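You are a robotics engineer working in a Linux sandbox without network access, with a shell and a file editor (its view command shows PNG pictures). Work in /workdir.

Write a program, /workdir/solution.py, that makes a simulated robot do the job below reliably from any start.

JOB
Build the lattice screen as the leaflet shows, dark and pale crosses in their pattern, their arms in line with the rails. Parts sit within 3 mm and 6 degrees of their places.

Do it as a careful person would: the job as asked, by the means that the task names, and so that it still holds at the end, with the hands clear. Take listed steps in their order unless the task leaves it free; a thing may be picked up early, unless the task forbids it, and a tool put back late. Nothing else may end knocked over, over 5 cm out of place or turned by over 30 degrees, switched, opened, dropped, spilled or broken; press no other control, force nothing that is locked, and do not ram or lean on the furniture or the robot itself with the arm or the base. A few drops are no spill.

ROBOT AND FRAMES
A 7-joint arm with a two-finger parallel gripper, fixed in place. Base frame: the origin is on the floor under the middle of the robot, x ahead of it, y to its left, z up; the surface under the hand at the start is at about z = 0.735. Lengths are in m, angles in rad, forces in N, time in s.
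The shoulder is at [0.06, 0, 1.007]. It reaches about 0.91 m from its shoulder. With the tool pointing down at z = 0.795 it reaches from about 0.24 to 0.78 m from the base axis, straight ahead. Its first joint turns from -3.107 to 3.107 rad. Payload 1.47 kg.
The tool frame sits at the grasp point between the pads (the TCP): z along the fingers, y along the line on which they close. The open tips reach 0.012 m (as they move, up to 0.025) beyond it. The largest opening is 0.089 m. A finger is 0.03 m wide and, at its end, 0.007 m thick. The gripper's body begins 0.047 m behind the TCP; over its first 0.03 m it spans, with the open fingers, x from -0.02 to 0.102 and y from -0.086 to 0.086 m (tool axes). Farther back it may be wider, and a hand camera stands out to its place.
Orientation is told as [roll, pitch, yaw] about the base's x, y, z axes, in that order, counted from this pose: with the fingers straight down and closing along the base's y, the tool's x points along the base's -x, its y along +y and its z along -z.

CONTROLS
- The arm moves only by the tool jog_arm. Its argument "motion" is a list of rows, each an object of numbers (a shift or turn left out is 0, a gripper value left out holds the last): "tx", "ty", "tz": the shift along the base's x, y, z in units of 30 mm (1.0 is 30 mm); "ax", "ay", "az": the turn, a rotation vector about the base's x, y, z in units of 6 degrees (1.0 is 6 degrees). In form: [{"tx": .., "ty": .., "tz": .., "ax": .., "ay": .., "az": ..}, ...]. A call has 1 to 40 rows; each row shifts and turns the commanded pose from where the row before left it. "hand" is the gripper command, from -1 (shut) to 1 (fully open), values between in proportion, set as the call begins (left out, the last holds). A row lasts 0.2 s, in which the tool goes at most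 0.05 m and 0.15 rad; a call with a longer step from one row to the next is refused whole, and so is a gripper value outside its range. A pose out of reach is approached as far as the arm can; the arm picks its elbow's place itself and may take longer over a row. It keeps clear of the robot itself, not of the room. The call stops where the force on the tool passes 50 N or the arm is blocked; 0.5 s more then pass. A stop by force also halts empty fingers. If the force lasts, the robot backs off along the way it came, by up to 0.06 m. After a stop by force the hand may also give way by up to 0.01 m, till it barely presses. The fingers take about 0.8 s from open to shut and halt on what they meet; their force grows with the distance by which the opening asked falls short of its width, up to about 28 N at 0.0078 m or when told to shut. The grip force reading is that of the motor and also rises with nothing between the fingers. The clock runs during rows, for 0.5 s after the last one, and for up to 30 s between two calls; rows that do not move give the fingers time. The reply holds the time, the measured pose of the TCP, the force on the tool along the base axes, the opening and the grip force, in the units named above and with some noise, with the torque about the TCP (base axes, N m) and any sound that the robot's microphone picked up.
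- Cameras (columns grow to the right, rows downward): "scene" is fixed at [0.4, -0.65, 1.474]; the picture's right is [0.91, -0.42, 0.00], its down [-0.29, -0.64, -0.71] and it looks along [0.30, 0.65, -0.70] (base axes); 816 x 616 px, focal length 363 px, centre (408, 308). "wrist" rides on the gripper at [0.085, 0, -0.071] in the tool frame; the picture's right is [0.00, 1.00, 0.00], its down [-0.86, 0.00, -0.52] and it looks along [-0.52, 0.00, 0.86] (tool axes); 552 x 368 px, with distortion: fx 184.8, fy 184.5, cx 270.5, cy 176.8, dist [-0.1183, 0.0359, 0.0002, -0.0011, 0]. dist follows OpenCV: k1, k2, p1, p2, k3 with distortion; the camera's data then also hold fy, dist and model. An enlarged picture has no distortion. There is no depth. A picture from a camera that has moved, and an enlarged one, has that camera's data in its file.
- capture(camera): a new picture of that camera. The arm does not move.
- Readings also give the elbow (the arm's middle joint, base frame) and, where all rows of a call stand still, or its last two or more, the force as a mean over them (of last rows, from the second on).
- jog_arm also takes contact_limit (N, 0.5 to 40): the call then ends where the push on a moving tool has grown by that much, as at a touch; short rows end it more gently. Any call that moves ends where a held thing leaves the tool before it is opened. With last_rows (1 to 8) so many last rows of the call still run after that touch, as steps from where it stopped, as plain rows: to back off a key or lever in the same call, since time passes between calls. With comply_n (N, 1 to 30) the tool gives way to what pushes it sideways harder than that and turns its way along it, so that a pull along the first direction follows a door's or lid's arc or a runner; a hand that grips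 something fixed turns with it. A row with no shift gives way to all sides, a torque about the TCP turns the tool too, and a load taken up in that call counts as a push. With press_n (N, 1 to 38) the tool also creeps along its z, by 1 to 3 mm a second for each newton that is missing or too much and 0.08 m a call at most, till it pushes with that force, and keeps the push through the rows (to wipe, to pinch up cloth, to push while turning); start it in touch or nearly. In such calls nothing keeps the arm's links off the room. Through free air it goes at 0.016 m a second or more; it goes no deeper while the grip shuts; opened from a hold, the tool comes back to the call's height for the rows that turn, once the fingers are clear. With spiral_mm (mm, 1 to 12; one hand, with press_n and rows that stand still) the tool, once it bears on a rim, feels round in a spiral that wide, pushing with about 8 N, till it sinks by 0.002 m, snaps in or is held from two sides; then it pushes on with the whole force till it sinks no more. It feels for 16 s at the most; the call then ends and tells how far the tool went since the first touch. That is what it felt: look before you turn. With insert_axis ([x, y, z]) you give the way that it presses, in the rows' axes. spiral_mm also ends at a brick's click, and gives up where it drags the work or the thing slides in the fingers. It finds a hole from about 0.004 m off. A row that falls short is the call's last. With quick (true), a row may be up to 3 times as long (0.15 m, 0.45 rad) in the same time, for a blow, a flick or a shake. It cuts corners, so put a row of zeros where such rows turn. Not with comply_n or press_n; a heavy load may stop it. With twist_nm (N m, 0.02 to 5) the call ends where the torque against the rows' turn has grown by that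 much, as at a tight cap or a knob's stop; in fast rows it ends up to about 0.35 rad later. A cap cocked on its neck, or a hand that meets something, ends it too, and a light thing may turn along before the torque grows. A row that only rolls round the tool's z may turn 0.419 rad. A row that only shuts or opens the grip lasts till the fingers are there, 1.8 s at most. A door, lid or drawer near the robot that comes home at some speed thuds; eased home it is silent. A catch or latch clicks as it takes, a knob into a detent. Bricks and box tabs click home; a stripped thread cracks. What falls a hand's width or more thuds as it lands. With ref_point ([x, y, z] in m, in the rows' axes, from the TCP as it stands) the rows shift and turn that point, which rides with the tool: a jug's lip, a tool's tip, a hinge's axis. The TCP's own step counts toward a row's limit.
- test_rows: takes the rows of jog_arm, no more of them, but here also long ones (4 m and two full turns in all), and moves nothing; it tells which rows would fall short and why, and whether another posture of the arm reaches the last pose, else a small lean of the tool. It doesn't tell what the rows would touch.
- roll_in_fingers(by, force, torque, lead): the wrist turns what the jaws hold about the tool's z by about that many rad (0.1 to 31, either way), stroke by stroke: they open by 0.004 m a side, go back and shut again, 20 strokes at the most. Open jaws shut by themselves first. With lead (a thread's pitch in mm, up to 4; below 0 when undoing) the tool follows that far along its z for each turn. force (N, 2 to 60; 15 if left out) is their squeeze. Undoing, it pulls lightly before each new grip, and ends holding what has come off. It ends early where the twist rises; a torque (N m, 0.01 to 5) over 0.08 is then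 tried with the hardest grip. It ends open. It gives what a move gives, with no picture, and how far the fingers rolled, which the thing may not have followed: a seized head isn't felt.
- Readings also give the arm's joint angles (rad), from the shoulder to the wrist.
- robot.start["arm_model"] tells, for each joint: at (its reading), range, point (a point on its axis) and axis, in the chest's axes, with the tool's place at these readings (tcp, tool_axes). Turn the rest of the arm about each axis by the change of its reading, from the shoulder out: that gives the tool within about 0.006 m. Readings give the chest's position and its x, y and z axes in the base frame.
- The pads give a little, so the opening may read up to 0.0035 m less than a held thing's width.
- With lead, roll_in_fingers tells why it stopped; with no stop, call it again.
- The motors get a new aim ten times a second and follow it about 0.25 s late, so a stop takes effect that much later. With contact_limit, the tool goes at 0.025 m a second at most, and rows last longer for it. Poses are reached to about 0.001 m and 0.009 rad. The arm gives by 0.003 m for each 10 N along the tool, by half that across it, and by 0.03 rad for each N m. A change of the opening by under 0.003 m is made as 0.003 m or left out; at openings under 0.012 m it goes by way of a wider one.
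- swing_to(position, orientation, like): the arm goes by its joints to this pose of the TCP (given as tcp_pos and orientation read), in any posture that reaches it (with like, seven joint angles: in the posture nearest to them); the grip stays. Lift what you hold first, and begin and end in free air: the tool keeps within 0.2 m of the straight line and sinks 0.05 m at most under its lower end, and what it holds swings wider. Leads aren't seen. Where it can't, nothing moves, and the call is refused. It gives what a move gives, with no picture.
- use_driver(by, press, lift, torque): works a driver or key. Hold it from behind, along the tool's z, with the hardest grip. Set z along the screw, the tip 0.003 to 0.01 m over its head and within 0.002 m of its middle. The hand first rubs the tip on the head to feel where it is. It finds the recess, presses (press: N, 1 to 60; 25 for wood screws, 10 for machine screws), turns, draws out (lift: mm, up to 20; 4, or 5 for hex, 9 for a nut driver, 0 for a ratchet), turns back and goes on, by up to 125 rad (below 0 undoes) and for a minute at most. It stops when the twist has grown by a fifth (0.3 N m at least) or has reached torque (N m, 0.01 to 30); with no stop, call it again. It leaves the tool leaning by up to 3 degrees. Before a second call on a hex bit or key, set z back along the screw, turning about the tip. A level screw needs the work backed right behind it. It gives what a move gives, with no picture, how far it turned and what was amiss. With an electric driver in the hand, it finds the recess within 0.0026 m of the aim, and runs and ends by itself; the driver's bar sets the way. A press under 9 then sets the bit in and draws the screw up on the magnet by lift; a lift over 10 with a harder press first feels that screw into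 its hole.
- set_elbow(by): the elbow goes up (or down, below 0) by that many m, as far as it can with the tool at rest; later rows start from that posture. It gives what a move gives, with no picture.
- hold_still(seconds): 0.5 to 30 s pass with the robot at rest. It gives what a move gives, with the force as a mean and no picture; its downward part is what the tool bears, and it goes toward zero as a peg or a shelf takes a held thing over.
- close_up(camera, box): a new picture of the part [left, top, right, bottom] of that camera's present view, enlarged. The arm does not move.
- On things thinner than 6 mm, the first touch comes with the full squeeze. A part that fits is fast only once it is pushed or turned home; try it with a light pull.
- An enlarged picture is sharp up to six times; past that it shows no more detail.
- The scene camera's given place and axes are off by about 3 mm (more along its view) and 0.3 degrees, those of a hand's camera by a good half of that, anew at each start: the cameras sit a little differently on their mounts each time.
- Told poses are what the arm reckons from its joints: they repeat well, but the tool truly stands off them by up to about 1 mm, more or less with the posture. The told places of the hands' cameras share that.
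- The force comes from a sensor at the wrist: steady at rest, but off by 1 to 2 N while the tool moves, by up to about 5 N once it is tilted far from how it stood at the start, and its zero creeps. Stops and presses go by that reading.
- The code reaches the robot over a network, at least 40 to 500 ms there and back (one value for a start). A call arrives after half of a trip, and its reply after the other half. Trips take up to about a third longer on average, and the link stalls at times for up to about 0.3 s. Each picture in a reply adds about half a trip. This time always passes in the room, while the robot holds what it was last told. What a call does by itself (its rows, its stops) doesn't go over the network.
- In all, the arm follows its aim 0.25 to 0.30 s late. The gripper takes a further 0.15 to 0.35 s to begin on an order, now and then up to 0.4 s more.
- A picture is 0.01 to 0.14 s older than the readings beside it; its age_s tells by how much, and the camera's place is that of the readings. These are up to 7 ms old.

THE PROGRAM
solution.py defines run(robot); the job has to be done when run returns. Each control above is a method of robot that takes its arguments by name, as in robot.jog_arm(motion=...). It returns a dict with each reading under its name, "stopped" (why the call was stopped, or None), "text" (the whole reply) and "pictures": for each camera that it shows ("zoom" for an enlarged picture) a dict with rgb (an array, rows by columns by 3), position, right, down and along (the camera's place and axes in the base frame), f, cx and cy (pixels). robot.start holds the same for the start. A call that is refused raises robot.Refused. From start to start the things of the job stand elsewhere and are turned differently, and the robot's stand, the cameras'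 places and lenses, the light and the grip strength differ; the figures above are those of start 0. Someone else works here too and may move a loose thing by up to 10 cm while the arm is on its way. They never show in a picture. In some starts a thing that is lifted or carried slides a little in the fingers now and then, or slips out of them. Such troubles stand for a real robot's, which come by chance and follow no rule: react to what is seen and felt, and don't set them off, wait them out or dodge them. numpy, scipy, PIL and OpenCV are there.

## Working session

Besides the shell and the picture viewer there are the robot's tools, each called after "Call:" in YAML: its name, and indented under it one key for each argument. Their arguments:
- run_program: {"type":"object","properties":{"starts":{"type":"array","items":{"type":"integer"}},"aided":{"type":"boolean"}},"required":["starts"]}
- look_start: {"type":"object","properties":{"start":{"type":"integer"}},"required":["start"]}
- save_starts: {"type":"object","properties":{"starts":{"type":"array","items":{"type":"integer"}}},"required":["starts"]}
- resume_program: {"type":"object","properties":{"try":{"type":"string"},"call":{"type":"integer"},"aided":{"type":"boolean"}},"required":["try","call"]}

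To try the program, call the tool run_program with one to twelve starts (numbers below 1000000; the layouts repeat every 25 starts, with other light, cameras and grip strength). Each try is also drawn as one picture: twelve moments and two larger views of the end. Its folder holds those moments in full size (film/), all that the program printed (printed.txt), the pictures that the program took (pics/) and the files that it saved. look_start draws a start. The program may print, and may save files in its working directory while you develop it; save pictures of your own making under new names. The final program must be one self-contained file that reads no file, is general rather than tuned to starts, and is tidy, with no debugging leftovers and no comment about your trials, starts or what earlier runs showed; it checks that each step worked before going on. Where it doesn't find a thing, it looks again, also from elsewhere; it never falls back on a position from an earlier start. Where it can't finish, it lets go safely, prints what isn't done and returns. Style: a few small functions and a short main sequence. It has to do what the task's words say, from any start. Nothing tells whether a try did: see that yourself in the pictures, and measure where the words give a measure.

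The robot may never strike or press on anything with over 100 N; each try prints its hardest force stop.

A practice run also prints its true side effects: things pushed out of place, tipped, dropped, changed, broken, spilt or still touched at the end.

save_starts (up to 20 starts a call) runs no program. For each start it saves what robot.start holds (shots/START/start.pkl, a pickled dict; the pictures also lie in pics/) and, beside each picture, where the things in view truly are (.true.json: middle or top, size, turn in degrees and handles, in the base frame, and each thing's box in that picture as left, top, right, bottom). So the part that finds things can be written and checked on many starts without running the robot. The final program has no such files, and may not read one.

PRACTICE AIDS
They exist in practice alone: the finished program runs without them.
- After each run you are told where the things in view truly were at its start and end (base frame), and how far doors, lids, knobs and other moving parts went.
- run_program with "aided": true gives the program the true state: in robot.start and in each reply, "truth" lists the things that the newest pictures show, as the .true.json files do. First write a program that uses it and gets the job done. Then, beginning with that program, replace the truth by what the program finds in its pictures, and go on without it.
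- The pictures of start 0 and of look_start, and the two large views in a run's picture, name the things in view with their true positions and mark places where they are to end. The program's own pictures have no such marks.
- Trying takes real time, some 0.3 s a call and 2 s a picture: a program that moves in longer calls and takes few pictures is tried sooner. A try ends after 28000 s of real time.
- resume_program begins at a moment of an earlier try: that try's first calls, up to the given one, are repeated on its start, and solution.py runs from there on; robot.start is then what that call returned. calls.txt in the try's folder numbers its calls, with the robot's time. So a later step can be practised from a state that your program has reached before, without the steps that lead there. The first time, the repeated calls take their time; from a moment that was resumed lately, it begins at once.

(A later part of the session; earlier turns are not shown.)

```bash
cd /workdir; cat src/a_geometry.py src/b_vision.py
```

```text
"""Builds the lattice screen of the leaflet from the loose parts on the table.

Parts are found by matching their outlines in pictures of the hand camera. Poses
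are 4x4 matrices in the robot's base frame; lengths are in metres.
"""
import copy
import functools
import itertools
from contextlib import suppress
from dataclasses import dataclass

import cv2
import numpy as np
from scipy.spatial.transform import Rotation

MM = 0.001
DEG = np.pi / 180
X, Y, Z = np.eye(3)


# ---------------------------------------------------------------- poses

def unit(v):
    return v / (np.linalg.norm(v, axis=-1, keepdims=True) + 1e-12)


def pose(place=(0, 0, 0), turn=(0, 0, 0)):
    """Poses from places and rotation vectors; takes arrays of them as well."""
    place, turn = np.broadcast_arrays(np.asarray(place, float), np.asarray(turn, float))
    result = np.zeros(place.shape[:-1] + (4, 4))
    matrices = Rotation.from_rotvec(turn.reshape(-1, 3).copy()).as_matrix()
    result[..., :3, :3] = matrices.reshape(place.shape[:-1] + (3, 3))
    result[..., :3, 3] = place
    result[..., 3, 3] = 1
    return result


def frame(place, x, y, z):
    result = np.eye(4)
    result[:3] = np.column_stack([x, y, z, place])
    return result


def inverse(t):
    return np.linalg.inv(t)


def apply(t, points):
    return np.asarray(points) @ t[:3, :3].T + t[:3, 3]


def nudged(t, shift=(0, 0, 0), turn=(0, 0, 0)):
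    """The pose shifted, and turned about its own origin, along the outer axes."""
    result = pose(shift, turn) @ np.where(np.arange(4) < 3, t, np.eye(4))
    result[..., :3, 3] += t[..., :3, 3]
    return result


def difference(a, b):
    """Shift and rotation vector that take pose a to pose b."""
    return b[:3, 3] - a[:3, 3], Rotation.from_matrix(b[:3, :3] @ a[:3, :3].T).as_rotvec()


def between(a, b, pace, turning):
    """Evenly spaced poses that lead from a to b, at most pace metres and turning radians apart."""
    shift, turn = difference(a, b)
    count = int(max(np.linalg.norm(shift) / pace, np.linalg.norm(turn) / turning)) + 1
    shares = np.arange(1, count + 1)[:, None] / count
    return list(nudged(a, shares * shift, shares * turn))


def near(a, b, distance, angle):
    shift, turn = difference(a, b)
    return np.linalg.norm(shift) < distance and np.linalg.norm(turn) < angle


def grid(*axes):
    return np.stack(np.meshgrid(*axes, indexing="ij"), -1).reshape(-1, len(axes))


def lattice(low, high, step):
    """Points that fill a box from wall to wall, at most step apart."""
    return grid(*(np.linspace(a, b, int(np.ceil((b - a) / step)) + 1) for a, b in zip(low, high)))


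def backed(tool, distance):
    return tool @ pose(-distance * Z)


def slant(where):
    """The angle of a pose's z axis from the vertical, up or down."""
    return np.arccos(np.minimum(abs(where[..., 2, 2]), 1))


# ---------------------------------------------------------------- shapes

def line_samples(a, b, face1, face2, sharp, step):
    """Rows of point, tangent, the normals of both faces, and whether it is a crease."""
    count = max(1, round(np.linalg.norm(b - a) / step))
    along = (np.arange(count) + 0.5)[:, None] / count
    rest = np.tile(np.r_[unit(b - a), face1, face2, sharp], (count, 1))
    return np.hstack([a + along * (b - a), rest])


def marks(ring, face):
    """Samples of a line that is drawn on a face; they show as long as the face does."""
    return [line_samples(a, b, face, 0 * face, 1, 1.5 * MM) for a, b in zip(ring, ring[1:])]


class Lathe:
    """A turned body; its profile lists (height, radius) in mm from bottom to top."""

    def __init__(self, profile, place=np.eye(4), facets=36):
        self.place = place
        self.height, self.radius = np.array(profile, float).T * MM
        z = np.r_[self.height[0], self.height, self.height[-1]]
        r = np.r_[0, self.radius, 0]
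        slopes = unit(np.c_[np.diff(z), -np.diff(r)])
        half = np.pi / facets
        rows = []
        for angle in np.arange(facets) * 2 * half:
            before, out, middle, after = (np.array([np.cos(a), np.sin(a), 0]) for a in
                                          (angle - half, angle, angle + half, angle + 2 * half))
            for i in range(1, len(z) - 1):
                below, above = (s[0] * middle + s[1] * Z for s in slopes[i - 1:i + 1])
                rows.append(line_samples(r[i] * out + z[i] * Z, r[i] * after + z[i] * Z,
                                         below, above, below @ above < 0.8, 2 * MM))
                if i < len(z) - 2 and slopes[i, 0] > 0.1:
                    rows.append(line_samples(r[i] * out + z[i] * Z, r[i + 1] * out + z[i + 1] * Z,
                                             slopes[i, 0] * before + slopes[i, 1] * Z, above, 0, MM))
        self.edges = np.vstack(rows)

    def contains(self, p):
        radius = np.interp(p[..., 2], self.height, self.radius, left=0, right=0)
        return np.hypot(p[..., 0], p[..., 1]) < radius - 0.25 * MM


class Slab:
    """A board with a flat bottom, holes and an inlay; top and inlay list (x, height) in mm."""

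    def __init__(self, top, bottom, thickness, holes=(), bore=8.5, inlay=()):
        self.place = np.eye(4)
        self.x, self.top = np.array(top, float).T * MM
        self.bottom, self.half = bottom * MM, thickness * MM / 2
        corners = np.c_[np.r_[self.x[0], self.x, self.x[-1]], np.zeros(len(self.x) + 2),
                        np.r_[self.bottom, self.top, self.bottom]]
        following = np.roll(corners, -1, axis=0)
        normals = np.cross(unit(following - corners), Y)
        rows = []
        for i, (a, b) in enumerate(zip(corners, following)):
            rows.append(line_samples(a - self.half * Y, a + self.half * Y, normals[i - 1], normals[i],
                                     normals[i - 1] @ normals[i] < 0.8, 2 * MM))
            for side in (-Y, Y):
                rows.append(line_samples(a + self.half * side, b + self.half * side,
                                         normals[i], side, 1, 2 * MM))
        angles = np.linspace(0, 2 * np.pi, 25)
        rim = np.c_[np.cos(angles), np.sin(angles), 0 * angles] * bore * MM / 2
        for x, (z, face) in itertools.product(holes, ((self.top[0], Z), (self.bottom, -Z))):
            rows += marks(rim + (x * MM, 0, z), face)
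        for side in (-1, 1):    # with so short a normal, the inlay doesn't count at grazing sights
            rows += marks(np.array([(x * MM, side * self.half, z * MM) for x, z in inlay]), 0.03 * side * Y)
        self.edges = np.vstack(rows)

    def contains(self, p):
        top = np.interp(p[..., 0], self.x, self.top, left=-1, right=-1)
        skin = 0.25 * MM
        return ((abs(p[..., 1]) < self.half - skin) & (abs(p[..., 0]) < self.x[-1] - skin)
                & (p[..., 2] > self.bottom + skin) & (p[..., 2] < top - skin))


class Shape:
    """A rigid part made of lathes and slabs, with the edges that a camera can see of it."""

    SIGHTS = unit(np.random.default_rng(0).normal(size=(700, 3)))
    SAMPLES = 72

    def __init__(self, *bodies):
        self.bodies = [(body, inverse(body.place)) for body in bodies]
        rows = []
        for body in bodies:
            edges = body.edges.copy()
            edges[:, :12] = (edges[:, :12].reshape(-1, 4, 3) @ body.place[:3, :3].T).reshape(-1, 12)
            edges[:, :3] += body.place[:3, 3]
            rows.append(edges)
        edges = np.vstack(rows)
        self.edges = edges[~self.contains(edges[:, :3])]
        self.size = np.linalg.norm(self.edges[:, :3], axis=1).max()
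        self.low, self.high = self.edges[:, :3].min(axis=0), self.edges[:, :3].max(axis=0)
        points = lattice(self.low + 0.3 * MM, self.high - 0.3 * MM, 3 * MM)
        self.filling = points[self.contains(points)]
        cells = np.round(self.edges[:, :3] / (1.5 * MM))
        self.skin = self.edges[np.unique(cells, axis=0, return_index=True)[1], :3]
        self.points = np.vstack([self.filling, self.skin])
        self.sketches = np.full((len(self.SIGHTS), self.SAMPLES, 6), np.nan, np.float32)

    def contains(self, points):
        return np.any([body.contains(apply(back, points)) for body, back in self.bodies], axis=0)

    def outline(self, eye, creases=True):
        """Points and tangents of the edges in sight of the eye, in the part's frame."""
        sight = unit(eye - self.edges[:, :3])
        first, second = (np.einsum("ij,ij->i", self.edges[:, k:k + 3], sight) > 0.01 for k in (6, 9))
        shown = (first != second) | (first & second & (self.edges[:, 12] > 0) & creases)
        edges, sight = self.edges[shown], sight[shown]
        steps = np.r_[1:12:1.0, 12:40:2.0, 40:80:4.0] * MM
        hidden = self.contains(edges[:, None, :3] + sight[:, None] * steps[:, None]).any(axis=1)
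        return edges[~hidden, :6]

    def sketch(self, sights):
        """A few outline samples for each direction of sight, worked out when first needed."""
        nearest = np.argmax(sights @ self.SIGHTS.T, axis=1)
        for i in np.unique(nearest[np.isnan(self.sketches[nearest, 0, 0])]):
            edges = self.outline(self.SIGHTS[i] * 0.3, creases=False)
            self.sketches[i] = edges[np.random.default_rng(i).permutation(len(edges))[
                np.arange(self.SAMPLES) % len(edges)]]
        return self.sketches[nearest]


def bar(length, width, height, holes=(), bore=8.5, lift=0):
    top = [(-length / 2, height / 2 + lift), (length / 2, height / 2 + lift)]
    return Slab(top, lift - height / 2, width, holes, bore)


def mirrored(half):
    return [(-a, b) for a, b in reversed(half) if a] + list(half)


def peg(foot):
    return [(foot, 2.6), (foot + 2, 3.95), (foot + 8, 3.95)]


SPINDLE = [(0, 10.15), (3.6, 9.8), (7.8, 7.7), (11, 4.05), (15.5, 6.9), (20, 4.35), (23, 8), (26, 8),
           (26.001, 3.95), (32, 3.95), (34, 2.6)]
ARMS = [(9, 4), (12, 2.9), (17, 5.7), (21.5, 2.9), (24, 3.9)]
GABLE = [(0, 24), (12.5, 16.2), (27.6, 9.7), (41.5, 3.2), (50, -6.2)]
STAR = [(r * np.cos(k * np.pi / 8), 2 + r * np.sin(k * np.pi / 8)) for k, r in zip(range(17), [11.3, 8.7] * 9)]
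BUD = [(-13.999, 9), (-11, 9), (-7.5, 4.2), (-2.5, 8.8), (0, 9.5), (6, 10.15), (9, 8.95), (15.5, 4.7), (22, 1.5)]
HOLES = {"rail": (-75, -25, 25, 75), "rack": (-80, 0, 80), "long rack": (-95, -25, 25, 95)}
SHAPES = {
    "cross": Shape(Lathe(mirrored(SPINDLE)), Lathe(mirrored(ARMS), pose(turn=90 * DEG * Y))),
    "arms": Shape(*(Lathe(ARMS, pose(turn=side * 90 * DEG * Y)) for side in (-1, 1))),
    "finial": Shape(Lathe(peg(-22) + BUD)),
    "crest": Shape(Slab(mirrored(GABLE), -16, 14, inlay=STAR),
                   *(Lathe(peg(-24), pose((x * MM, 0, 0))) for x in (-25, 25))),
    "rail": Shape(bar(200, 26, 18, HOLES["rail"])),
    "rack": Shape(bar(200, 24, 12, HOLES["rack"], 9.5)),
    "long rack": Shape(bar(220, 24, 12, HOLES["long rack"], 9.5)),
    "foot": Shape(bar(248, 88.5, 15, lift=-16.5), bar(200, 26, 18, HOLES["rail"])),
    "mat": Shape(bar(780, 560, 2, lift=-1)),
    "leaflet": Shape(bar(424, 300, 4)),
}


# ---------------------------------------------------------------- hand

DOWN = frame((0, 0, 0), -X, Y, -Z)
WRIST_CAMERA = frame((0.085, 0, -0.071), Y, (-0.856, 0, -0.517), (-0.517, 0, 0.856))


def fingertip(gap):
    """How far the fingers reach beyond the grasp point at this opening."""
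    return np.sqrt(0.055 ** 2 - (gap / 2 - 0.009) ** 2) - 0.030


def hand_boxes(gap):
    """Boxes that enclose the hand, as low and high bounds along the tool's axes."""
    g, t = gap / 2 / MM, fingertip(gap) / MM
    finger = [(-15, 15, g, g + 7, t - 14, t), (-15, 15, g, g + 12, t - 40, t - 12),
              (-12, 12, g, g + 22, t - 52, t - 34), (-12, 12, g, g + 35, t - 72, t - 48),
              (-12, 12, 30, max(g + 42, 72), -100, -47)]
    other = [(x0, x1, -y1, -y0, z0, z1) for x0, x1, y0, y1, z0, z1 in finger]
    body = [(-24, 24, -56, 56, -90, -47), (-42, 42, -52, 52, -190, -85), (-62, -30, -25, 25, -150, -85)]
    camera = [(68, 104, -16, 16, -100, -60), (30, 85, -7, 7, -135, -80)]
    return np.reshape(finger + other + body + camera, (-1, 3, 2)) * MM


@functools.cache
def hand_points(gap):
    """Points on the walls of the hand's boxes, closer together on the fingers."""
    walls = []
    for box in hand_boxes(gap):
        points = lattice(*box.T, 6 * MM if box[2, 1] > -30 * MM else 11 * MM)
        walls.append(points[np.isclose(points[..., None], box).any(axis=(1, 2))])
    return np.vstack(walls)


# ---------------------------------------------------------------- pictures

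def sample(image, pixels):
    """The image's values at these pixels, zero outside it."""
    flat = pixels.reshape(-1, 2).astype(np.float32)
    padded = np.pad(flat, ((0, -len(flat) % 1024 or 1024), (0, 0))).reshape(-1, 1024, 2)
    values = cv2.remap(image, padded, None, cv2.INTER_LINEAR).reshape(padded.size // 2, -1)
    return values[:len(flat)].reshape(pixels.shape[:-1] + values.shape[1:])


class View:
    """An undistorted picture of the hand camera with its edge strengths."""

    mount = np.eye(4)       # how the camera truly sits, against its told place

    def __init__(self, rgb, told, f, centre, free):
        """free tells for each pixel how far ahead of the camera the hand blocks the sight."""
        self.told, self.f, self.centre, self.free = told, f, centre, free.astype(np.float32)
        self.rgb = np.round(rgb).astype(np.uint8)
        level = cv2.GaussianBlur(rgb.mean(axis=2), (0, 0), 4)[..., None] + 25
        gx, gy = (cv2.Sobel(rgb, cv2.CV_32F, *d) / (8 * level) for d in ((1, 0), (0, 1)))
        self.tensor = np.dstack([(gx * gx - gy * gy).sum(2), 2 * (gx * gy).sum(2),
                                 (gx * gx + gy * gy).sum(2)])
        self.faint = max(0.015 ** 2, 6 * np.quantile(self.tensor[..., 2], 0.3))
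        self.spreads = {}

    @classmethod
    def taken(cls, picture, gap):
        told = frame(picture["position"], picture["right"], picture["down"], picture["along"])
        told[:3, :3] = Rotation.from_matrix(told[:3, :3]).as_matrix()
        f, centre = picture["f"], np.array([picture["cx"], picture["cy"]]) - 0.5
        height, width = picture["rgb"].shape[:2]
        pixels = grid(np.arange(1.5, height, 4), np.arange(1.5, width, 4))[:, ::-1]
        rays = np.c_[(pixels - centre) / f, np.ones(len(pixels))] @ WRIST_CAMERA[:3, :3].T + 1e-9
        walls = hand_boxes(gap)[:-2] + np.array([-MM, MM]) - WRIST_CAMERA[:3, 3, None]
        hits = walls / rays[:, None, :, None]
        enter, leave = hits.min(axis=3).max(axis=2), hits.max(axis=3).min(axis=2)
        free = np.where((enter < leave) & (enter > 0), enter, 9).min(axis=1).reshape(-1, (width + 2) // 4)
        free = cv2.resize(free, (width, height), interpolation=cv2.INTER_NEAREST)
        free[:3] = free[-3:] = free[:, :3] = free[:, -3:] = 0
        rgb = cv2.GaussianBlur(picture["rgb"].astype(np.float32), (0, 0), 0.8)
        return cls(rgb, told, f, centre, cv2.erode(free, np.ones((3, 3))))

    def plumb(self, height, step):
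        """The same sight by a camera that looks straight down, with pixels of step metres there."""
        eye = self.camera[:3, 3]
        upright = frame(eye, X, -Y, -Z)
        f, half = (eye[2] - height) / step, int(1.4 * (eye[2] - height) / step)
        offsets = (grid(*[np.arange(2 * half)] * 2)[:, ::-1] - half).reshape(2 * half, -1, 2)
        pixels = self.project(apply(upright, np.dstack([offsets / f, np.ones(offsets.shape[:2])])))
        free = sample(self.free, pixels)[..., 0] * (np.linalg.norm(offsets, axis=2) < half)
        x, y, w, h = cv2.boundingRect((free > 1).astype(np.uint8))
        part = np.s_[y:y + h, x:x + w]
        rgb = cv2.remap(np.float32(self.rgb), pixels[part].astype(np.float32), None, cv2.INTER_LINEAR,
                        borderMode=cv2.BORDER_REPLICATE)
        view = View(rgb, upright @ inverse(View.mount), f, half - np.array([x, y]), free[part])
        view.faint = self.faint * (self.f / f) ** 2
        return view

    def behind(self, things):
        """The same view, in which these things block the sight as well."""
        view = copy.copy(self)
        view.spreads = {}
        for thing in things:
            local = apply(inverse(self.camera) @ thing.pose, thing.shape.points)
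            pixels = np.round(self.pixels(local)).astype(int)
            shown = ((pixels >= 0) & (pixels < self.free.shape[::-1])).all(axis=1) & (local[:, 2] > 0.02)
            if shown.any():
                depth = np.full_like(self.free, 9)
                np.minimum.at(depth, tuple(pixels[shown].T[::-1]), local[shown, 2].astype(np.float32) + 3 * MM)
                width = 2 * round(1.6 * MM * self.f / np.median(local[shown, 2])) + 1
                view.free = np.minimum(view.free, cv2.erode(depth, np.ones((width, width))))
        return view

    @property
    def camera(self):
        return self.told @ View.mount

    def pixels(self, local):
        return self.centre + self.f * local[..., :2] / np.maximum(local[..., 2:], 1e-3)

    def project(self, points):
        return self.pixels(apply(inverse(self.camera), points))

    def sees(self, points):
        local = apply(inverse(self.camera), points)
        return sample(self.free, self.pixels(local))[..., 0] > np.maximum(local[..., 2], 0.01)

    def scale(self, point):
        """Pixels to a metre at that point."""
        return self.f / max(apply(inverse(self.camera), point)[2], 0.02)

    def answers(self, slack):
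        """For each of eight directions, how clearly such an edge lies within slack pixels."""
        slack = int(np.clip(round(slack), 0, 12))
        if slack not in self.spreads:
            energy, free = self.tensor[..., 2:] + 1e-12, self.free[..., None] > 1
            angles = np.arange(8) * np.pi / 4
            aligned = self.tensor[..., :2] @ np.float32([np.cos(angles), np.sin(angles)]) / energy
            edges = np.maximum(2 * aligned - 1, 0) * energy / (energy + 1.5 * self.faint) * free
            disc = cv2.getStructuringElement(cv2.MORPH_ELLIPSE, (2 * slack + 1,) * 2)
            spread = cv2.GaussianBlur(cv2.dilate(edges.astype(np.float32), disc), (0, 0), 0.5 + 0.4 * slack)
            spread -= 0.9 * cv2.blur(spread, (9 + 4 * slack,) * 2)
            self.spreads[slack] = (100 * spread * free).astype(np.int8).transpose(2, 0, 1)
        return self.spreads[slack]


def picture_normals(points, tangents):
    """Unit normals in the picture of edges that are given in the camera's frame."""
    along = tangents[..., :2] * points[..., 2:] - points[..., :2] * tangents[..., 2:]
    return unit(np.stack([-along[..., 1], along[..., 0]], -1))


def doubled(normals):
    x, y = normals[..., 0], normals[..., 1]
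    return np.stack([x * x - y * y, 2 * x * y], -1)


def match_edges(view, shape, where, reach):
    """Seeks the picture's edge across each outline sample, up to reach metres off.

    Gives the samples in the camera's frame, how each pixel offset changes with its sample's
    place, the offsets found, and their clearness from 0 to 1.
    """
    to_camera = inverse(view.camera) @ where
    edges = shape.outline(inverse(to_camera)[:3, 3])
    points, tangents = apply(to_camera, edges[:, :3]), edges[:, 3:] @ to_camera[:3, :3].T
    kept = view.sees(apply(where, edges[:, :3])) & (abs((unit(points) * tangents).sum(1)) < 0.97)
    points, tangents = points[kept], tangents[kept]
    normals = picture_normals(points, tangents)
    span = max(reach * view.scale(where[:3, 3]), 2.5)
    steps = np.arange(-np.ceil(span), np.ceil(span) + 0.1, 0.5)
    found = sample(view.tensor, view.pixels(points)[:, None] + normals[:, None] * steps[:, None])
    aligned = (found[..., :2] * doubled(normals)[:, None]).sum(-1)
    strength = np.maximum(aligned - 0.6 * found[..., 2], 0) / 0.4
    peak = (strength[:, 1:-1] >= strength[:, :-2]) & (strength[:, 1:-1] > strength[:, 2:])
    clear = strength[:, 1:-1] / (strength[:, 1:-1] + view.faint) * peak
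    best = np.argmax(clear * strength[:, 1:-1] ** 0.1 * np.exp(-(steps[1:-1] / span) ** 2), axis=1)
    rows = np.arange(len(points))
    left, middle, right = (np.sqrt(strength[rows, best + k]) for k in range(3))
    between = np.clip((left - right) / (left - 2 * middle + right - 1e-9) / 2, -0.5, 0.5)
    slopes = np.c_[normals, -(normals * points[:, :2]).sum(1) / points[:, 2]] * view.f / points[:, 2:]
    return points, slopes, steps[best + 1] + between / 2, clear[rows, best]


def edge_equations(view, shape, where, reach):
    """Weighted equations in a nudge of the part (six unknowns) and of the camera (six more)."""
    points, slopes, offsets, clear = match_edges(view, shape, where, reach)
    scale = view.scale(where[:3, 3])
    outer = slopes @ view.camera[:3, :3].T
    arms = apply(view.camera, points) - where[:3, 3]
    rows = np.hstack([outer, np.cross(arms, outer), -slopes, -np.cross(points, slopes)])
    weights = np.sqrt(clear) / (1 + (offsets / max(reach * scale / 2.5, 0.9)) ** 2) / 3
    agree = clear * np.exp(-(offsets / max(0.4 * MM * scale, 1.0)) ** 2)
    return rows * weights[:, None], offsets * weights, agree


def fit(shape, where, views, shift=20, turn=30, axes=np.eye(4), reaches=(2.5, 2, 1.5, 1, 0.7, 0.7)):
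    """Refines a pose on the pictures. Gives it and the share of its outline that they bear out.

    shift (mm) and turn (degrees) tell how far off the given pose may be, along each of the axes.
    """
    start, agree = where, np.zeros(0)
    doubt = np.r_[np.ones(3) * shift * MM, np.ones(3) * turn * DEG]
    trust = np.kron(np.eye(2), axes[:3, :3].T) / doubt[:, None]
    for reach in reaches:
        sets = [edge_equations(view, shape, where, reach * MM) for view in views]
        rows, offsets, agree = (np.concatenate(column) for column in zip(*sets))
        step = np.linalg.lstsq(np.vstack([rows[:, :6], trust]),
                               np.r_[offsets, trust @ np.concatenate(difference(where, start))],
                               rcond=None)[0]
        where = nudged(where, step[:3], step[3:])
    return where, agree.sum() / max(len(agree), 100)


def calibrate(sightings, reaches=(7, 6, 5, 4, 3, 3, 2, 2, 1.5, 1, 0.7, 0.7)):
    """Fits the camera's mount together with the poses of (shape, pose, views) sightings."""
    poses = [where for _, where, _ in sightings]
    doubt = np.array([3 * MM, 3 * MM, 7 * MM] + [0.4 * DEG] * 3)
    for reach in reaches:
        size = 6 * len(poses) + 6
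        normal, right = np.eye(size), np.zeros(size)
        for i, (shape, _, views) in enumerate(sightings):
            at = np.r_[6 * i:6 * i + 6, size - 6:size]
            for view in views:
                rows, offsets, _ = edge_equations(view, shape, poses[i], reach * MM)
                normal[np.ix_(at, at)] += rows.T @ rows / 10
                right[at] += rows.T @ offsets / 10
        normal[-6:, -6:] += np.diag(doubt ** -2.0)
        right[-6:] -= np.concatenate(difference(np.eye(4), View.mount)) / doubt ** 2
        steps = np.linalg.solve(normal, right).reshape(-1, 2, 3)
        poses = [nudged(where, *step) for where, step in zip(poses, steps)]
        View.mount = View.mount @ pose(*steps[-1])
    return poses


def sketched(view, shape, poses):
    """Pixels and edge directions of the shape's sketch in each of many poses."""
    local = (inverse(view.camera) @ poses).astype(np.float32)
    turns, places = local[:, :3, :3], local[:, None, :3, 3]
    sketch = shape.sketch(unit(-(places @ turns)[:, 0]))
    points = sketch[..., :3] @ turns.transpose(0, 2, 1) + places
    normals = picture_normals(points, sketch[..., 3:] @ turns.transpose(0, 2, 1))
    directions = np.round(np.arctan2(normals[..., 1], normals[..., 0]) * 8 / np.pi).astype(int) % 8
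    return np.round(view.pixels(points)).astype(int), directions


def rate(shape, poses, views, slack):
    """How well each of many poses lays the outline on the pictures' edges."""
    total, count = np.zeros(len(poses)), np.zeros(len(poses))
    for view in views:
        pixels, directions = sketched(view, shape, poses)
        x, y = np.clip(pixels, 0, np.array(view.free.shape[::-1]) - 1).transpose(2, 0, 1)
        total += view.answers(slack * view.scale(poses[0, :3, 3]))[directions, y, x].sum(1) / 100
        count += (view.free[y, x] > 1).sum(1)
    return total / np.maximum(count, 0.6 * Shape.SAMPLES * min(len(views), 2))


def climb(shape, where, views, shift, turn, slacks=(2, 2, 1, 1)):
    """Moves a rough pose uphill by random trials of shrinking spread; gives it and its rating."""
    random = np.random.default_rng(0)
    for round_, slack in enumerate(slacks):
        trials = random.normal(size=(2, 120, 3)) * random.random((2, 120, 1)) * 0.7 ** round_
        trials[:, 0] = 0
        poses = nudged(where, trials[0] * shift, trials[1] * turn)
        ratings = rate(shape, poses, views, slack * MM)
        where = poses[ratings.argmax()]
    return where, ratings.max()


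def match(kind, where, views, *doubts, play=90):
    """Fits a thing to the pictures, as fit does; a cross's arms are sought up to play degrees round its spindle."""
    best = fit(SHAPES[kind], where, views, *doubts)
    if kind == "cross":
        angles = np.arange(-play, play, 3) * DEG
        spins = best[0] @ pose(turn=np.outer(angles, Z))
        spin = rate(SHAPES["arms"], spins, views, MM).argmax()
        if abs(angles[spin]) > 2 * DEG:
            best = max(best, fit(SHAPES[kind], spins[spin], views, *doubts), key=lambda result: result[1])
    return best
```

```bash
cd /workdir; cat src/c_arm.py src/d_find.py
```

```text
# ---------------------------------------------------------------- arm

class Linkage:
    """The arm's kinematics, with the elbow up, the wrist bent down and as little swivel as may be."""

    MAST = (-0.115, 0.164)      # the upright pole on the robot's pedestal

    def __init__(self, start):
        model = start["arm_model"]
        chest = frame(start["chest position"], *start["chest axes"])
        self.at, self.range = np.array(model["at"]), np.array(model["range"])
        self.points = apply(chest, model["point"])
        self.axes = unit(np.array(model["axis"]) @ chest[:3, :3].T)
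        self.tool = chest @ frame(model["tcp"], *model["tool_axes"])
        self.shoulder = self.points[0]

    def forward(self, angles):
        """Tool poses, and the points and axes of the joints, for rows of joint angles."""
        link, points, axes = pose(np.zeros((len(angles), 3))), [], []
        for point, axis, turn in zip(self.points, self.axes, (angles - self.at).T):
            points.append(link[:, :3, :3] @ point + link[:, :3, 3])
            axes.append(link[:, :3, :3] @ axis)
            link = link @ pose(point, turn[:, None] * axis) @ pose(-point)
        return link @ self.tool, np.stack(points, 1), np.stack(axes, 1)

    def solve(self, tools):
        """Joint angles for tool poses, and whether each lies well within reach."""
        place = tools[:, :3, 3] - 0.2 * tools[:, :3, 2] - self.shoulder
        azimuth = np.arctan2(place[:, 1], place[:, 0])
        angles = np.tile([0, 0.3, 0, 1.6, 0, 1.3, 0], (len(tools), 1))
        angles[:, 0] = azimuth
        angles[:, 6] = azimuth - np.arctan2(tools[:, 1, 0] + tools[:, 0, 1], tools[:, 0, 0] - tools[:, 1, 1])
        ease = np.array([0, 0, 2e-5, 0, 4e-6, 0, 0])
        for _ in range(14):
            reached, points, axes = self.forward(angles)
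            turn = Rotation.from_matrix(tools[:, :3, :3] @ reached[:, :3, :3].transpose(0, 2, 1))
            error = np.c_[tools[:, :3, 3] - reached[:, :3, 3], 0.3 * turn.as_rotvec()]
            slopes = np.dstack([np.cross(axes, reached[:, None, :3, 3] - points), 0.3 * axes])
            step = np.linalg.solve(slopes @ slopes.transpose(0, 2, 1) + np.diag(ease + 1e-5),
                                   slopes @ error[..., None] - (ease * angles)[..., None])[..., 0]
            angles += step / np.maximum(1, abs(step).max(axis=1, keepdims=True) / 0.5)
            angles[:, 3] = np.maximum(angles[:, 3], 0.45)
        angles[:, 6] = (angles[:, 6] + np.pi) % (2 * np.pi) - np.pi
        within = (angles > self.range[:, 0] + 0.06) & (angles < self.range[:, 1] - 0.06)
        within[:, [2, 4]] &= abs(angles[:, [2, 4]]) < (0.7, 2)
        within[:, 5] &= angles[:, 5] > 0.1
        links = np.linspace(points[:, [0, 3]], points[:, [3, 5]], 20)
        clear = (np.linalg.norm(links[..., :2] - self.MAST, axis=-1) > (0.138, 0.125)).all(axis=(0, 2))
        return angles, within.all(axis=1) & clear & (np.linalg.norm(error, axis=1) < MM)


def portions(poses, most):
    return np.array_split(np.array(poses), -(-len(poses) // most))


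class Mishap(Exception):
    """Something is not as it was thought to be; the robot has to look again."""


class Arm:
    """Moves the robot and takes pictures with its hand camera."""

    def __init__(self, robot):
        self.robot, self.linkage = robot, Linkage(robot.start)
        self.read(robot.start)
        self.aim = self.tool

    def read(self, reply):
        self.reply, self.gap = reply, reply["finger_gap"]
        turn = Rotation.from_euler("xyz", reply["orientation"]).as_rotvec()
        self.tool = pose(reply["tcp_pos"], turn) @ DOWN
        note("   ", reply["clock"], reply["tcp_pos"], reply["orientation"], "F", reply["force"], "gap", self.gap, "j", reply["joint angles"][2], reply["joint angles"][6], reply["stopped"])

    def follow(self, poses, **options):
        """Goes through the poses, one to a row; tells whether nothing stopped the arm."""
        poses = [step for a, b in zip([self.aim, *poses], poses) for step in between(a, b, 48 * MM, 0.145)]
        for chunk in portions(poses, 40):
            steps = [difference(a, b) for a, b in zip([self.aim, *chunk], chunk)]
            rows = [dict(zip(("tx", "ty", "tz", "ax", "ay", "az"),
                             np.r_[shift / 0.03, turn / (6 * DEG)].tolist())) for shift, turn in steps]
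            self.read(self.robot.jog_arm(motion=rows, **options))
            if self.reply["stopped"]:
                self.aim = self.tool
                return False
            self.aim = chunk[-1]
        return True

    def glide(self, target, pace=20 * MM, rest=1, **options):
        """Goes straight to the target by pace metres a row; tells whether nothing stopped it."""
        return self.follow(between(self.aim, target, pace, 0.1) + [target] * rest, **options)

    def reached(self, target):
        return near(self.tool, target, 2 * MM, 1.2 * DEG)

    def move(self, target, **options):
        """Goes straight to the target through free air, and makes sure that it is there."""
        for _ in range(3):
            if not self.glide(target, **options):
                break
            if self.reached(target):
                return
            self.aim = self.tool
        raise Mishap(f"the arm did not reach its aim: {self.reply['stopped']}")

    def swing(self, target):
        """Goes by the joints to the target, in the posture that the plans count on."""
        turn = Rotation.from_matrix((target @ inverse(DOWN))[:3, :3])
        with suppress(self.robot.Refused):
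            self.read(self.robot.swing_to(position=target[:3, 3].tolist(), orientation=turn.as_euler("xyz").tolist(),
                                          like=self.linkage.solve(target[None])[0][0].tolist()))
            self.aim = target if self.reached(target) else self.tool
            note("swung", (np.concatenate(difference(target, self.tool)) * 1000).round(1))

    def straighten(self, is_free):
        """Undoes the swivel that the elbow takes on in long moves, if the hand's way is free."""
        now = np.array(self.reply["joint angles"])
        (plain,), (possible,) = self.linkage.solve(self.aim[None])
        beside_mast = max(now[0], plain[0]) > 1.6
        if possible and abs(now - plain).max() > (0.1 if beside_mast else 0.4):
            way = self.linkage.forward(np.linspace(now, plain, 30))[0]
            note("swivel", (now - plain).round(2), plain.round(2), round(np.ptp(way[:, :3, 3], axis=0).max(), 3), is_free(way))
            if is_free(way):
                self.swing(self.aim)

    def grip(self, gap):
        hand = float(np.clip(gap / 0.0444 - 1, -1, 1))
        self.follow([self.aim], hand=hand)

    def picture(self, box):
        return View.taken(self.robot.close_up(camera="wrist", box=box)["pictures"]["zoom"], self.gap)

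    def picture_of(self, points):
        """An enlarged picture that shows as many of the points as it can."""
        local = apply(inverse(self.tool @ WRIST_CAMERA), points)
        flat = local[:, :2] / np.maximum(local[:, 2:], 0.02)
        flat /= np.maximum(1, np.linalg.norm(flat, axis=1, keepdims=True) / 1.5)
        square = (flat ** 2).sum(axis=1, keepdims=True)
        pixels = (270.5, 176.8) + 184.7 * flat * (1 - 0.118 * square + 0.036 * square ** 2)
        size = np.array([552, 368])
        half = size / 2 * np.clip(((np.ptp(pixels, axis=0) + 12) / size).max(), 0.17, 0.85)
        middle = np.clip((pixels.min(axis=0) + pixels.max(axis=0)) / 2, half + 1, size - half - 1)
        return self.picture(np.r_[middle - half, middle + half].tolist())


# ---------------------------------------------------------------- finding things

TABLE, MAT = 0.735, 0.744
LYING = pose(turn=90 * DEG * X)


def attitudes(step, tilts=(0,), spins=(0,), span=360):
    """Poses spun about their own z axis, tilted, and then turned about the vertical; in degrees."""
    return np.array([pose(turn=turn * Z) @ pose(turn=tilt * X) @ pose(turn=spin * Z)
                     for turn, tilt, spin in grid(range(0, span, step), tilts, spins) * DEG])


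# How things may rest on a flat top, or lean on something: kind, height of the middle in mm, and poses.
RESTS = [("cross", 34, attitudes(22, span=180)), ("cross", 10, attitudes(10, [90], span=180)),
         ("finial", 22, attitudes(360)), ("finial", 10, attitudes(15, [90])),
         ("crest", 24, attitudes(6, span=180)), ("crest", 7, attitudes(8, [90])),
         ("rail", 9, attitudes(3, span=180)), ("rail", 13, attitudes(3, [90], span=180)),
         ("foot", 25, attitudes(3, span=180))]
LEANS = [("cross", 17, attitudes(12, (70, 88), (-35, 0, 35))), ("cross", 28, attitudes(20, (22, 45), (0, 60, 120))),
         ("finial", 16, attitudes(15, (35, 65, 115))), ("crest", 16, attitudes(10, (30, 65, 115, 180))),
         ("rail", 15, attitudes(3, [30]))]
GUESSES = {"cross": 60, "finial": 30, "crest": 25, "rail": 30, "foot": 8}
SURE = {"cross": 0.26, "finial": 0.34, "crest": 0.45, "rail": 0.58, "foot": 0.25}


def scan(view, rests, wanted):
    """Slides sketches of resting things over one picture; gives (rating, kind, pose) of the best."""
    block, border = 48, 160
    view = view.plumb(MAT + 0.02, MM)
    answers = np.pad(view.answers(2), ((0, 0), (border, border + block), (border, border + block)))
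    height, width = np.array(answers.shape[1:]) // 2
    phases = answers[:, :2 * height, :2 * width].reshape(8, height, 2, width, 2).transpose(2, 4, 0, 1, 3)
    windows = np.lib.stride_tricks.sliding_window_view(phases.copy(), (block // 2,) * 2, axis=(3, 4))
    eye, found = view.camera[:3, 3], []
    corners = [(x, y) for x, y in grid(*(np.arange(0, size, block) for size in view.free.shape[::-1]))
               if view.free[y:y + block, x:x + block].max() > 1]
    for kind, lift, leans in rests:
        depth = eye[2] - MAT - lift * MM
        for corner in corners:
            middle = apply(view.camera, np.r_[(np.add(corner, block / 2) - view.centre) / view.f, 1] * depth)
            if not wanted(middle):
                continue
            pixels, directions = sketched(view, SHAPES[kind], nudged(leans, middle))
            x, y = np.clip(pixels - block // 2 + border, 0,
                           (2 * width - block - 1, 2 * height - block - 1)).transpose(2, 0, 1)
            ratings = windows[y % 2, x % 2, directions, y // 2, x // 2].sum(axis=1, dtype=np.int16)
            k, row, column = np.unravel_index(ratings.argmax(), ratings.shape)
            shift = np.array([2 * column - block / 2, block / 2 - 2 * row, 0]) * depth / view.f
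            found.append((ratings.max() / 100 / Shape.SAMPLES, kind, nudged(leans[k], middle + shift), eye))
    return found


@dataclass(eq=False)
class Thing:
    kind: str
    pose: np.ndarray
    support: float = 1.0
    dark: bool = False
    moves: int = 0
    balks: tuple = ()       # the tool poses at which the fingers met something on their way to it
    pinches: tuple = ()     # makeshift grasps for it as it now lies

    @property
    def shape(self):
        return SHAPES[self.kind]

    @property
    def place(self):
        return self.pose[:3, 3]

    @property
    def points(self):
        return apply(self.pose, self.shape.points)

    @property
    def sureness(self):
        """Above 1 where the pictures bear the thing out."""
        return self.support / SURE[self.kind]

    def overlaps(self, other):
        if np.linalg.norm(self.place - other.place) > self.shape.size + other.shape.size:
            return False
        inside = other.shape.contains(apply(inverse(other.pose) @ self.pose, self.shape.filling))
        return inside.sum() > 0.12 * min(len(self.shape.filling), len(other.shape.filling))

    def tone(self, views):
        """How bright the thing's middle looks."""
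        points = apply(self.pose, lattice(-4 * MM * np.ones(3), 4 * MM * np.ones(3), 2 * MM))
        return np.median([np.median(sample(view.rgb, view.project(points))[:, 1])
                          for view in best_views(views, self.kind, self.pose)])


def best_views(views, kind, where, count=5):
    """The views that show most of the thing, and largest."""
    points = apply(where, SHAPES[kind].skin[::5])
    shares = [view.sees(points).mean() for view in views]
    order = np.argsort([-share ** 2 * view.scale(where[:3, 3]) for share, view in zip(shares, views)])
    return [views[i] for i in order if shares[i] > 0.5][:count]


def settle(kind, where, views):
    """Fits a thing to the pictures; a row of holes may at first be matched one hole off."""
    slides = (0, -50, 50) if kind in ("rail", "foot") else (0,)
    return max((Thing(kind, *match(kind, where @ pose(slide * MM * X), views)) for slide in slides),
               key=lambda thing: thing.support)


def confirm(kind, where, eye, views):
    """Follows up a guess from one picture in all those that show the place."""
    shape, views = SHAPES[kind], best_views(views, kind, where)
    if not views:
        return Thing(kind, where, 0)
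    sight = (where[:3, 3] - eye) / (where[2, 3] - eye[2])
    poses = nudged(where, np.outer(np.arange(-12, 40, 2) * MM, sight))
    where = poses[rate(shape, poses, views, 2 * MM).argmax()]
    thing = settle(kind, climb(shape, where, views, 3 * MM, 7 * MM / shape.size)[0], views)
    if kind in ("cross", "finial") and 0.75 < thing.sureness < 1.3:
        # Its middle may be right while it leans some other way.
        poses = pose(thing.place, Rotation.random(2000, random_state=0).as_rotvec())
        tumbled = settle(kind, poses[rate(shape, poses, views, 2 * MM).argmax()], views)
        return tumbled if tumbled.support > thing.support + 0.02 else thing
    return thing


def search(views, kinds, wanted, known=(), rests=RESTS):
    """The things of these kinds that the pictures show at wanted places besides the known ones, surest first."""
    rests = [rest for rest in rests if rest[0] in kinds]
    guesses = sorted((guess for view in views for guess in scan(view, rests, wanted)), key=lambda g: -g[0])
    tried, candidates, found = {kind: [] for kind in kinds}, [], []
    for _, kind, where, eye in guesses:
        if len(tried[kind]) == GUESSES[kind] or any(map(Thing(kind, where).overlaps, known)):
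            continue
        if not any(np.linalg.norm(other[:2, 3] - where[:2, 3]) < 12 * MM
                   and (abs((other[:3, :3] * where[:3, :3]).sum(axis=0))[[0, 2]] > 0.9).all()
                   for other in tried[kind]):
            tried[kind].append(where)
            candidates.append(confirm(kind, where, eye, views))
    for thing in sorted(candidates, key=lambda thing: -thing.sureness):
        if thing.sureness > 1 and not any(map(thing.overlaps, [*known, *found])):
            found.append(thing)
    return found


def locate_held(thing, tool, view, firm):
    """Fits a held thing to the picture; it may have slid down between the pads, and turned there."""
    turn = (0.7, 3, 0.7) if firm and thing.kind in ("rail", "crest") else 3
    reaches = (3, 2, 1.5, 1, 0.7, 0.7) if firm else (6, 5, 4, 3, 2, 1.5, 1, 0.7, 0.7)
    play = 18 if firm else 90
    stayed = match(thing.kind, thing.pose, [view], 0.6, turn, tool, reaches, play=play)
    across = tool[:3, 1]
    trials = grid(np.arange(-4, 21, 4) * MM, np.arange(-15, 16, 5) * DEG)
    slides = nudged(thing.pose, trials[:, :1] * (across * across[2] - Z), trials[:, 1:] * across)
    slid, _ = max((fit(thing.shape, where, [view], (1, 1, 3), turn, tool, reaches) for where in slides),
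                  key=lambda result: result[1])
    slid = match(thing.kind, slid, [view], (2, 1, 2), turn, tool, reaches, play=play)
    note("held", thing.kind, *[(round(s, 2), (tool[:3, :3].T @ difference(thing.pose, w)[0] / MM).round(1), (tool[:3, :3].T @ difference(thing.pose, w)[1] / DEG).round(1)) for w, s in (stayed, slid)], "SLID" * int(slid[1] > stayed[1] + 0.05))
    return slid if slid[1] > stayed[1] + 0.05 else stayed
```

```bash
cd /workdir; cat src/e_plan.py
```

```text
# ---------------------------------------------------------------- planning

APPROACH, RETREAT, HOVER = 55 * MM, 45 * MM, 26 * MM


class Relief:
    """The height of all that stands on the table, swollen by a range of safety margins."""

    CELL, CORNER, CELLS = 2 * MM, -0.5, 800
    MARGINS = np.array([0, 2, 4, 8, 14, 22]) * MM
    LINK = 70 * MM

    def __init__(self, things, table):
        height = np.full((self.CELLS, self.CELLS), table, np.float32)
        for thing in things:
            points = thing.points
            np.maximum.at(height, self.cells(points), points[:, 2].astype(np.float32))
        layers = []
        for wider, margin in zip(np.diff(np.r_[self.MARGINS, self.LINK]), np.r_[self.MARGINS[1:], self.LINK]):
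            width = 2 * round(wider / self.CELL) + 1
            height = cv2.dilate(height, cv2.getStructuringElement(cv2.MORPH_ELLIPSE, (width, width)))
            layers.append(height + np.float32(0.75 * margin))
        self.layers, self.for_links = np.dstack(layers[:-1]), layers[-1]

    def cells(self, points):
        cells = np.clip((points[..., :2] - self.CORNER) / self.CELL, 0, self.CELLS - 1).astype(int)
        return cells[..., 0], cells[..., 1]

    def margin(self, points):
        """For each set of points, the widest of the margins that it keeps."""
        kept = (points[..., 2:] > self.layers[self.cells(points)]).all(axis=-2)
        return self.MARGINS[kept.sum(axis=-1)]

    def margin_at(self, poses, points):
        return self.margin(points @ poses[..., :3, :3].swapaxes(-1, -2) + poses[..., None, :3, 3])

    def admits(self, linkage, tools, wrist=2.7):
        """Joint angles for the tool poses, and whether the arm gets there with its links clear."""
        angles, reached = linkage.solve(tools)
        joints = linkage.forward(angles)[1]
        ends = np.stack([joints[:, 6], backed(tools, 0.26)[:, :3, 3], joints[:, 5], joints[:, 3]], axis=1)
        points = np.linspace(ends[:, :-1], ends[:, 1:], 12)
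        clear = (points[..., 2] > self.for_links[self.cells(points)]).all(axis=(0, 2))
        return angles, reached & clear & (abs(angles[:, 6]) < wrist)


@dataclass
class Grasp:
    """A way to hold a part: the tool's pose in the part's frame before and after the fingers shut."""
    tool: np.ndarray
    hold: np.ndarray
    width: float
    opening: float
    cost: float
    firm: bool
    rolled: bool


def grasp(kind, width, touch, turn, lean, pitch, roll, depth, aside):
    """The fingers close on the point touch, depth from their tips and aside of their middle.

    With lean they take a part that lies on its side. With roll they come at a slant to
    its faces, to reach farther, and the part tips as they shut. In mm and degrees.
    """
    tip = fingertip(width * MM) / MM
    base = pose(np.array(touch) * MM, turn * DEG * Z) @ pose(turn=lean * DEG * X) @ pose(turn=pitch * DEG * Y)
    tool, hold = (base @ pose(turn=angle * DEG * X) @ DOWN @ pose((aside * MM, 0, (depth - tip) * MM))
                  for angle in (roll, 0))
    x, y, z = apply(inverse(tool), SHAPES[kind].points).T / MM
    gripped, passed = y[(abs(x) < 15.5) & (z < tip + 0.5)], y[(abs(x) < 17) & (z < tip + 2)]
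    if ((z < -43) & (x > -65)).any() or (not roll and np.ptp(gripped) > width + 0.3):
        return None
    middle = (gripped.min() + gripped.max()) / 2 if roll else 0
    opening = 2 * np.ceil(abs(passed - middle).max() + 6)
    central = not (touch[0] or aside or (kind == "cross" and turn % 180 + touch[2]))
    firm = central and not (lean or roll) and abs(pitch) <= 30 and depth >= 3
    cost = (abs(pitch) + 3 * abs(roll) + abs(touch[0]) / 3 + abs(aside) - 3 * depth + opening / 2) / 30
    return Grasp(tool @ pose(middle * MM * Y), hold, width * MM, opening * MM, cost + (not firm), firm, bool(roll))


@functools.cache
def grasps(kind):
    """All the ways to hold a part of this kind."""
    middle, sides, around, none, lying = [(0, 0, 0)], (0, 180), range(0, 360, 15), [0], (-90, 90)
    pitches, steep = range(-45, 46, 15), range(-90, 91, 15)
    corners = [(9, 0), (4, 0), (6, 9), (6, -9), (4, 10), (4, -10), (3, 11.5), (3, -11.5)]
    # width, then the choices of touch, turn, lean, pitch, roll and (depth, aside)
    options = {
        "cross": [(20.3, middle, sides, none, pitches, none, [(9, 0)]),
                  (48, middle, (90, 270), none, steep, none, corners[:6]),
                  (68, middle, around, lying, none, none, corners[1:]),
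                  (16, [(0, 0, 24.5)], around, none, steep, none, corners)],
        "finial": [(20, [(0, 0, 5.6)], around, none, range(-135, 136, 15), none, corners),
                   (44, middle, around, lying, none, none, corners[1:])],
        "rail": [(26, [(x, 0, 0) for x in (0, -40, 40, -75, 75)], sides, none, pitches, (0, -8, 8, -15, 15, -20, 20),
                  [(5, 0), (3, 0), (0, 0), (0, 8), (0, -8), (-2, 8), (-2, -8), (-4, 0)]),
                 (18, [(x, 0, 0) for x in (0, -50, 50)], sides, lying, (0, -15, 15), (0, -15, 15), [(-5, 0)])],
        "crest": [(14, [(0, 0, 0), (-22, 0, -2), (22, 0, -2)], sides, none, pitches, range(-30, 31, 10),
                   [(12, 0), (7, 0)]),
                  (14, middle, sides, none, pitches, none, [(-11, 0)]),
                  (40, [(0, 0, 4)], sides, lying, pitches, none, [(4, 0), (0, 0), (-3, 0)])],
    }[kind]
    found = (grasp(kind, width, *choice[:-1], *choice[-1])
             for width, *choices in options for choice in itertools.product(*choices))
    return sorted(filter(None, found), key=lambda way: way.cost)


def pinch(thing, tips):
    """The makeshift grasp with the middle of the fingertips at this pose, if the pads find a hold there."""
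    x, y, z = apply(inverse(tips), thing.points).T / MM
    inner, gripped, passed = ((abs(x) < half) & (z < deep) for half, deep in ((13, -2), (15, 0), (17, 2)))
    if not inner.any():
        return None
    low, high = y[gripped].min(), y[gripped].max()
    width, middle, wedge = round(high - low), (low + high) / 2, high - low - np.ptp(y[inner])
    one, other = (np.c_[x, z][gripped & (abs(y - side) < 0.5)] for side in (low, high))
    skew = np.linalg.norm(one[:, None] - other, axis=2).min() / (width + 1)
    opening = 2 * np.ceil(abs(y[passed] - middle).max() + 4)
    if wedge > 1.5 or skew > 0.4 or width < 7 or opening > 88:
        return None
    tool = inverse(thing.pose) @ tips @ pose((0, middle * MM, -fingertip(width * MM)))
    cost = 2 + wedge + 4 * skew + np.linalg.norm(tool[:3, 3]) / (30 * MM)
    return Grasp(tool, tool, width * MM, opening * MM, cost, firm=False, rolled=False)


def pinches(thing, count=25000):
    """Makeshift grasps from above, drawn at random, for a part that lies where none of the usual ones fits."""
    random = np.random.default_rng(len(thing.pinches))
    turns = Rotation.from_euler("ZXY", random.uniform(-1, 1, (count, 3)) * (180, 25, 55), degrees=True)
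    tips = pose(random.choice(thing.points, count), turns.as_rotvec()) @ DOWN
    tips = tips @ pose(random.uniform((-13, 0, 2), (13, 0, 6), (count, 3)) * MM)
    return tuple(filter(None, (pinch(thing, place) for place in tips)))


def retakes(kind, rest):
    """The best two ways to take a part that rests like this on a flat top, to set it upright if that can be."""
    floor = apply(rest, SHAPES[kind].skin)[:, 2].min()
    way = next(way for way in sorted(grasps(kind), key=lambda way: way.hold[2, 2] > -0.7)
               if (rest @ way.tool)[2, 2] < -0.7
               and apply(rest @ way.tool, hand_points(way.opening))[:, 2].min() > floor + 3.5 * MM)
    return [(way.tool @ pose(turn=turn * Z), way.opening) for turn in (0, np.pi)]


def alike(kind, where):
    """The poses in which the part looks the same, as far as its grasps don't cover them."""
    return [where, where @ pose(turn=np.pi * X)] if kind in ("cross", "rail") else [where]


def strain(tools, angles):
    """How awkward these tool poses are."""
    wrung = np.maximum(abs(angles[:, [4, 6]]) - (1.2, 2), 0).sum(axis=1)
    return slant(tools) + 2 * wrung + np.maximum(0.9 - angles[:, 3], 0) + np.maximum(0.4 - angles[:, 5], 0)


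def crowding(margin):
    return np.interp(margin / MM, (2, 4, 8, 14), (1.2, 0.6, 0.2, 0))


def same_grip(one, other):
    """Whether two tool poses put the fingers in much the same places."""
    return np.linalg.norm((one - other)[:3, 3]) < 20 * MM and abs(one[:3, 1] @ other[:3, 1]) > 0.95


def points_down(top_rows):
    """Whether a tool points down enough for its height, by the third rows of its poses."""
    return top_rows[..., 2] < np.where(top_rows[..., 3] < TABLE + 0.24, -0.45, 0.1)


def workable(linkage, relief, tools, back):
    """The strain of each tool pose; infinite if the arm can't take it or back off from it."""
    steep = np.flatnonzero(points_down(tools[:, 2]))
    costs = np.full(len(tools), np.inf)
    if len(steep):
        angles, admitted = relief.admits(linkage, tools[steep])
        admitted &= relief.admits(linkage, backed(tools[steep], back))[1]
        costs[steep[admitted]] = strain(tools[steep], angles)[admitted]
    return costs


def leeway(relief, tool, way):
    """The margin that the open hand keeps on its way to and from this pose; none if it can't shut there."""
    path = np.array([backed(tool, back * MM) for back in (0, 6, 12, 20, 30, 42)])
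    shuts = way.rolled or relief.margin_at(tool, hand_points(way.width)) > 0
    return shuts * relief.margin_at(path, hand_points(way.opening)).min()


def pickups(linkage, relief, thing, firm, goals=None):
    """Yields the ways to take the thing that might serve the goals: cost, margin, its pose and the grasp."""
    ends = np.array([where[2] for _, where in goals]) if goals else None
    options = [(where, way) for way in (*grasps(thing.kind), *thing.pinches) for where in alike(thing.kind, thing.pose)
               if (way.firm or not firm) and points_down(where[2] @ way.tool)
               and (not goals or points_down(ends @ way.hold).any())
               and relief.margin_at(where @ way.tool, hand_points(way.opening)[::12]) > 0]
    tools = np.reshape([where @ way.tool for where, way in options], (-1, 4, 4))
    costs = workable(linkage, relief, tools, APPROACH) + [way.cost for _, way in options]
    for i in np.argsort(costs, kind="stable"):
        margin = costs[i] < np.inf and leeway(relief, tools[i], options[i][1])
        if margin:
            yield costs[i], margin, *options[i]


def delivery(linkage, relief, goals, tool_in_part, way):
    """The best of the (cost, pose) goals for a part that is held like this, or None."""
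    tools = np.array([where for _, where in goals]) @ tool_in_part
    costs = workable(linkage, relief, tools, RETREAT) + [cost for cost, _ in goals]
    best = None
    for i in np.argsort(costs):
        if costs[i] == np.inf or (best and costs[i] > best[0]):
            break
        margin, above = leeway(relief, tools[i], way), nudged(tools[i], HOVER * Z)
        if margin > 0 and relief.admits(linkage, above[None])[1][0]:
            best = min(best or (np.inf,), (costs[i] + crowding(margin), goals[i][1]), key=lambda goal: goal[0])
    return best


def sweep(linkage, ends, corners, pace, turning):
    """Tool poses through the corners (x, y, z, share of the turn) between two sets of joint angles."""
    swing = abs(ends[1] - ends[0]) @ (0.5, 0.3, 0.3, 0.3, 0.5, 0.5, 1)
    steps = []
    for a, b in zip(corners, corners[1:]):
        count = int(np.ceil(max(np.linalg.norm(b[:3] - a[:3]) / pace, (b[3] - a[3]) * swing / turning)))
        steps += [*np.linspace(a, b, count + 1)[1:], b]
    steps = np.array(steps)
    tools = linkage.forward(ends[0] + steps[:, 3:] * (ends[1] - ends[0]))[0]
    tools[:, :3, 3] = steps[:, :3]
    return tools


def ways_between(start, goal, detours, cruise):
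    """Lists of corners from one place to another: short and low ones first, yet above cruise if they can be."""
    ways = {}
    for rise, lift, drop, detour in itertools.product((0, 15, 30, 50, 80, 120, 170, 230, 300), (0, 50, 500),
                                                      (0, 30, 500), [None, *itertools.product(detours, (0.5, 0, 1))]):
        height = min(start[2], goal[2]) + rise * MM
        first, last = (p + np.clip(height - p[2], 0, up * MM) * Z for p, up in ((start, lift), (goal, drop)))
        middle = [(*first, 0), *([(*detour[0][:2], height, detour[1])] if detour else []), (*last, 1)]
        corners = np.array([(*start, 0), *middle, (*goal, 1)])
        corners = corners[np.r_[True, np.abs(np.diff(corners, axis=0)).max(axis=1) > 1e-7]]
        length = np.linalg.norm(np.diff(corners[:, :3], axis=0), axis=1).sum()
        low = min(corner[2] for corner in middle) < cruise and np.linalg.norm((goal - start)[:2]) > 0.02
        ways[corners.tobytes()] = (length + 0.5 * corners[:, 2].max() + 0.01 * len(corners) + 0.5 * low, corners)
    return [corners for _, corners in sorted(ways.values(), key=lambda way: way[0])]


def route(linkage, relief, start, goal, body, detours, cruise):
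    """Rows of tool poses that take the body's points clear of everything to the goal, or None."""
    ends = linkage.solve(np.array([start, goal]))[0]
    margins = relief.margin_at(np.array([start, goal]), body)
    ways = ways_between(start[:3, 3], goal[:3, 3], detours, cruise)
    for wish, corners in itertools.product((22 * MM, 8 * MM), ways):
        tools = sweep(linkage, ends, corners, 8 * MM, 0.06)
        needs = [wish]
        for end, margin in zip((start, goal), margins):
            aside = np.linalg.norm(tools[:, :2, 3] - end[:2, 3], axis=1)
            turned = np.linalg.norm(tools[:, :3, :3] - end[:3, :3], axis=(1, 2))
            needs.append(margin + 0.3 * aside + 0.02 * turned)
        need = functools.reduce(np.minimum, needs)
        need = Relief.MARGINS[np.searchsorted(Relief.MARGINS, need + 1e-6) - 1]
        if all((relief.margin_at(tools[::skip], body) >= need[::skip]).all() for skip in (8, 1)):
            angles, admitted = relief.admits(linkage, tools, wrist=3)
            away = np.linalg.norm(tools[:, :3, 3] - start[:3, 3], axis=1) > (0.03 if admitted[0] else 0.12)
            if admitted[away].all() and (abs(np.diff(angles[:, 6])) < 1).all():
                return [*sweep(linkage, ends, corners, 30 * MM, 0.13)[:-1], goal]
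    return None
```

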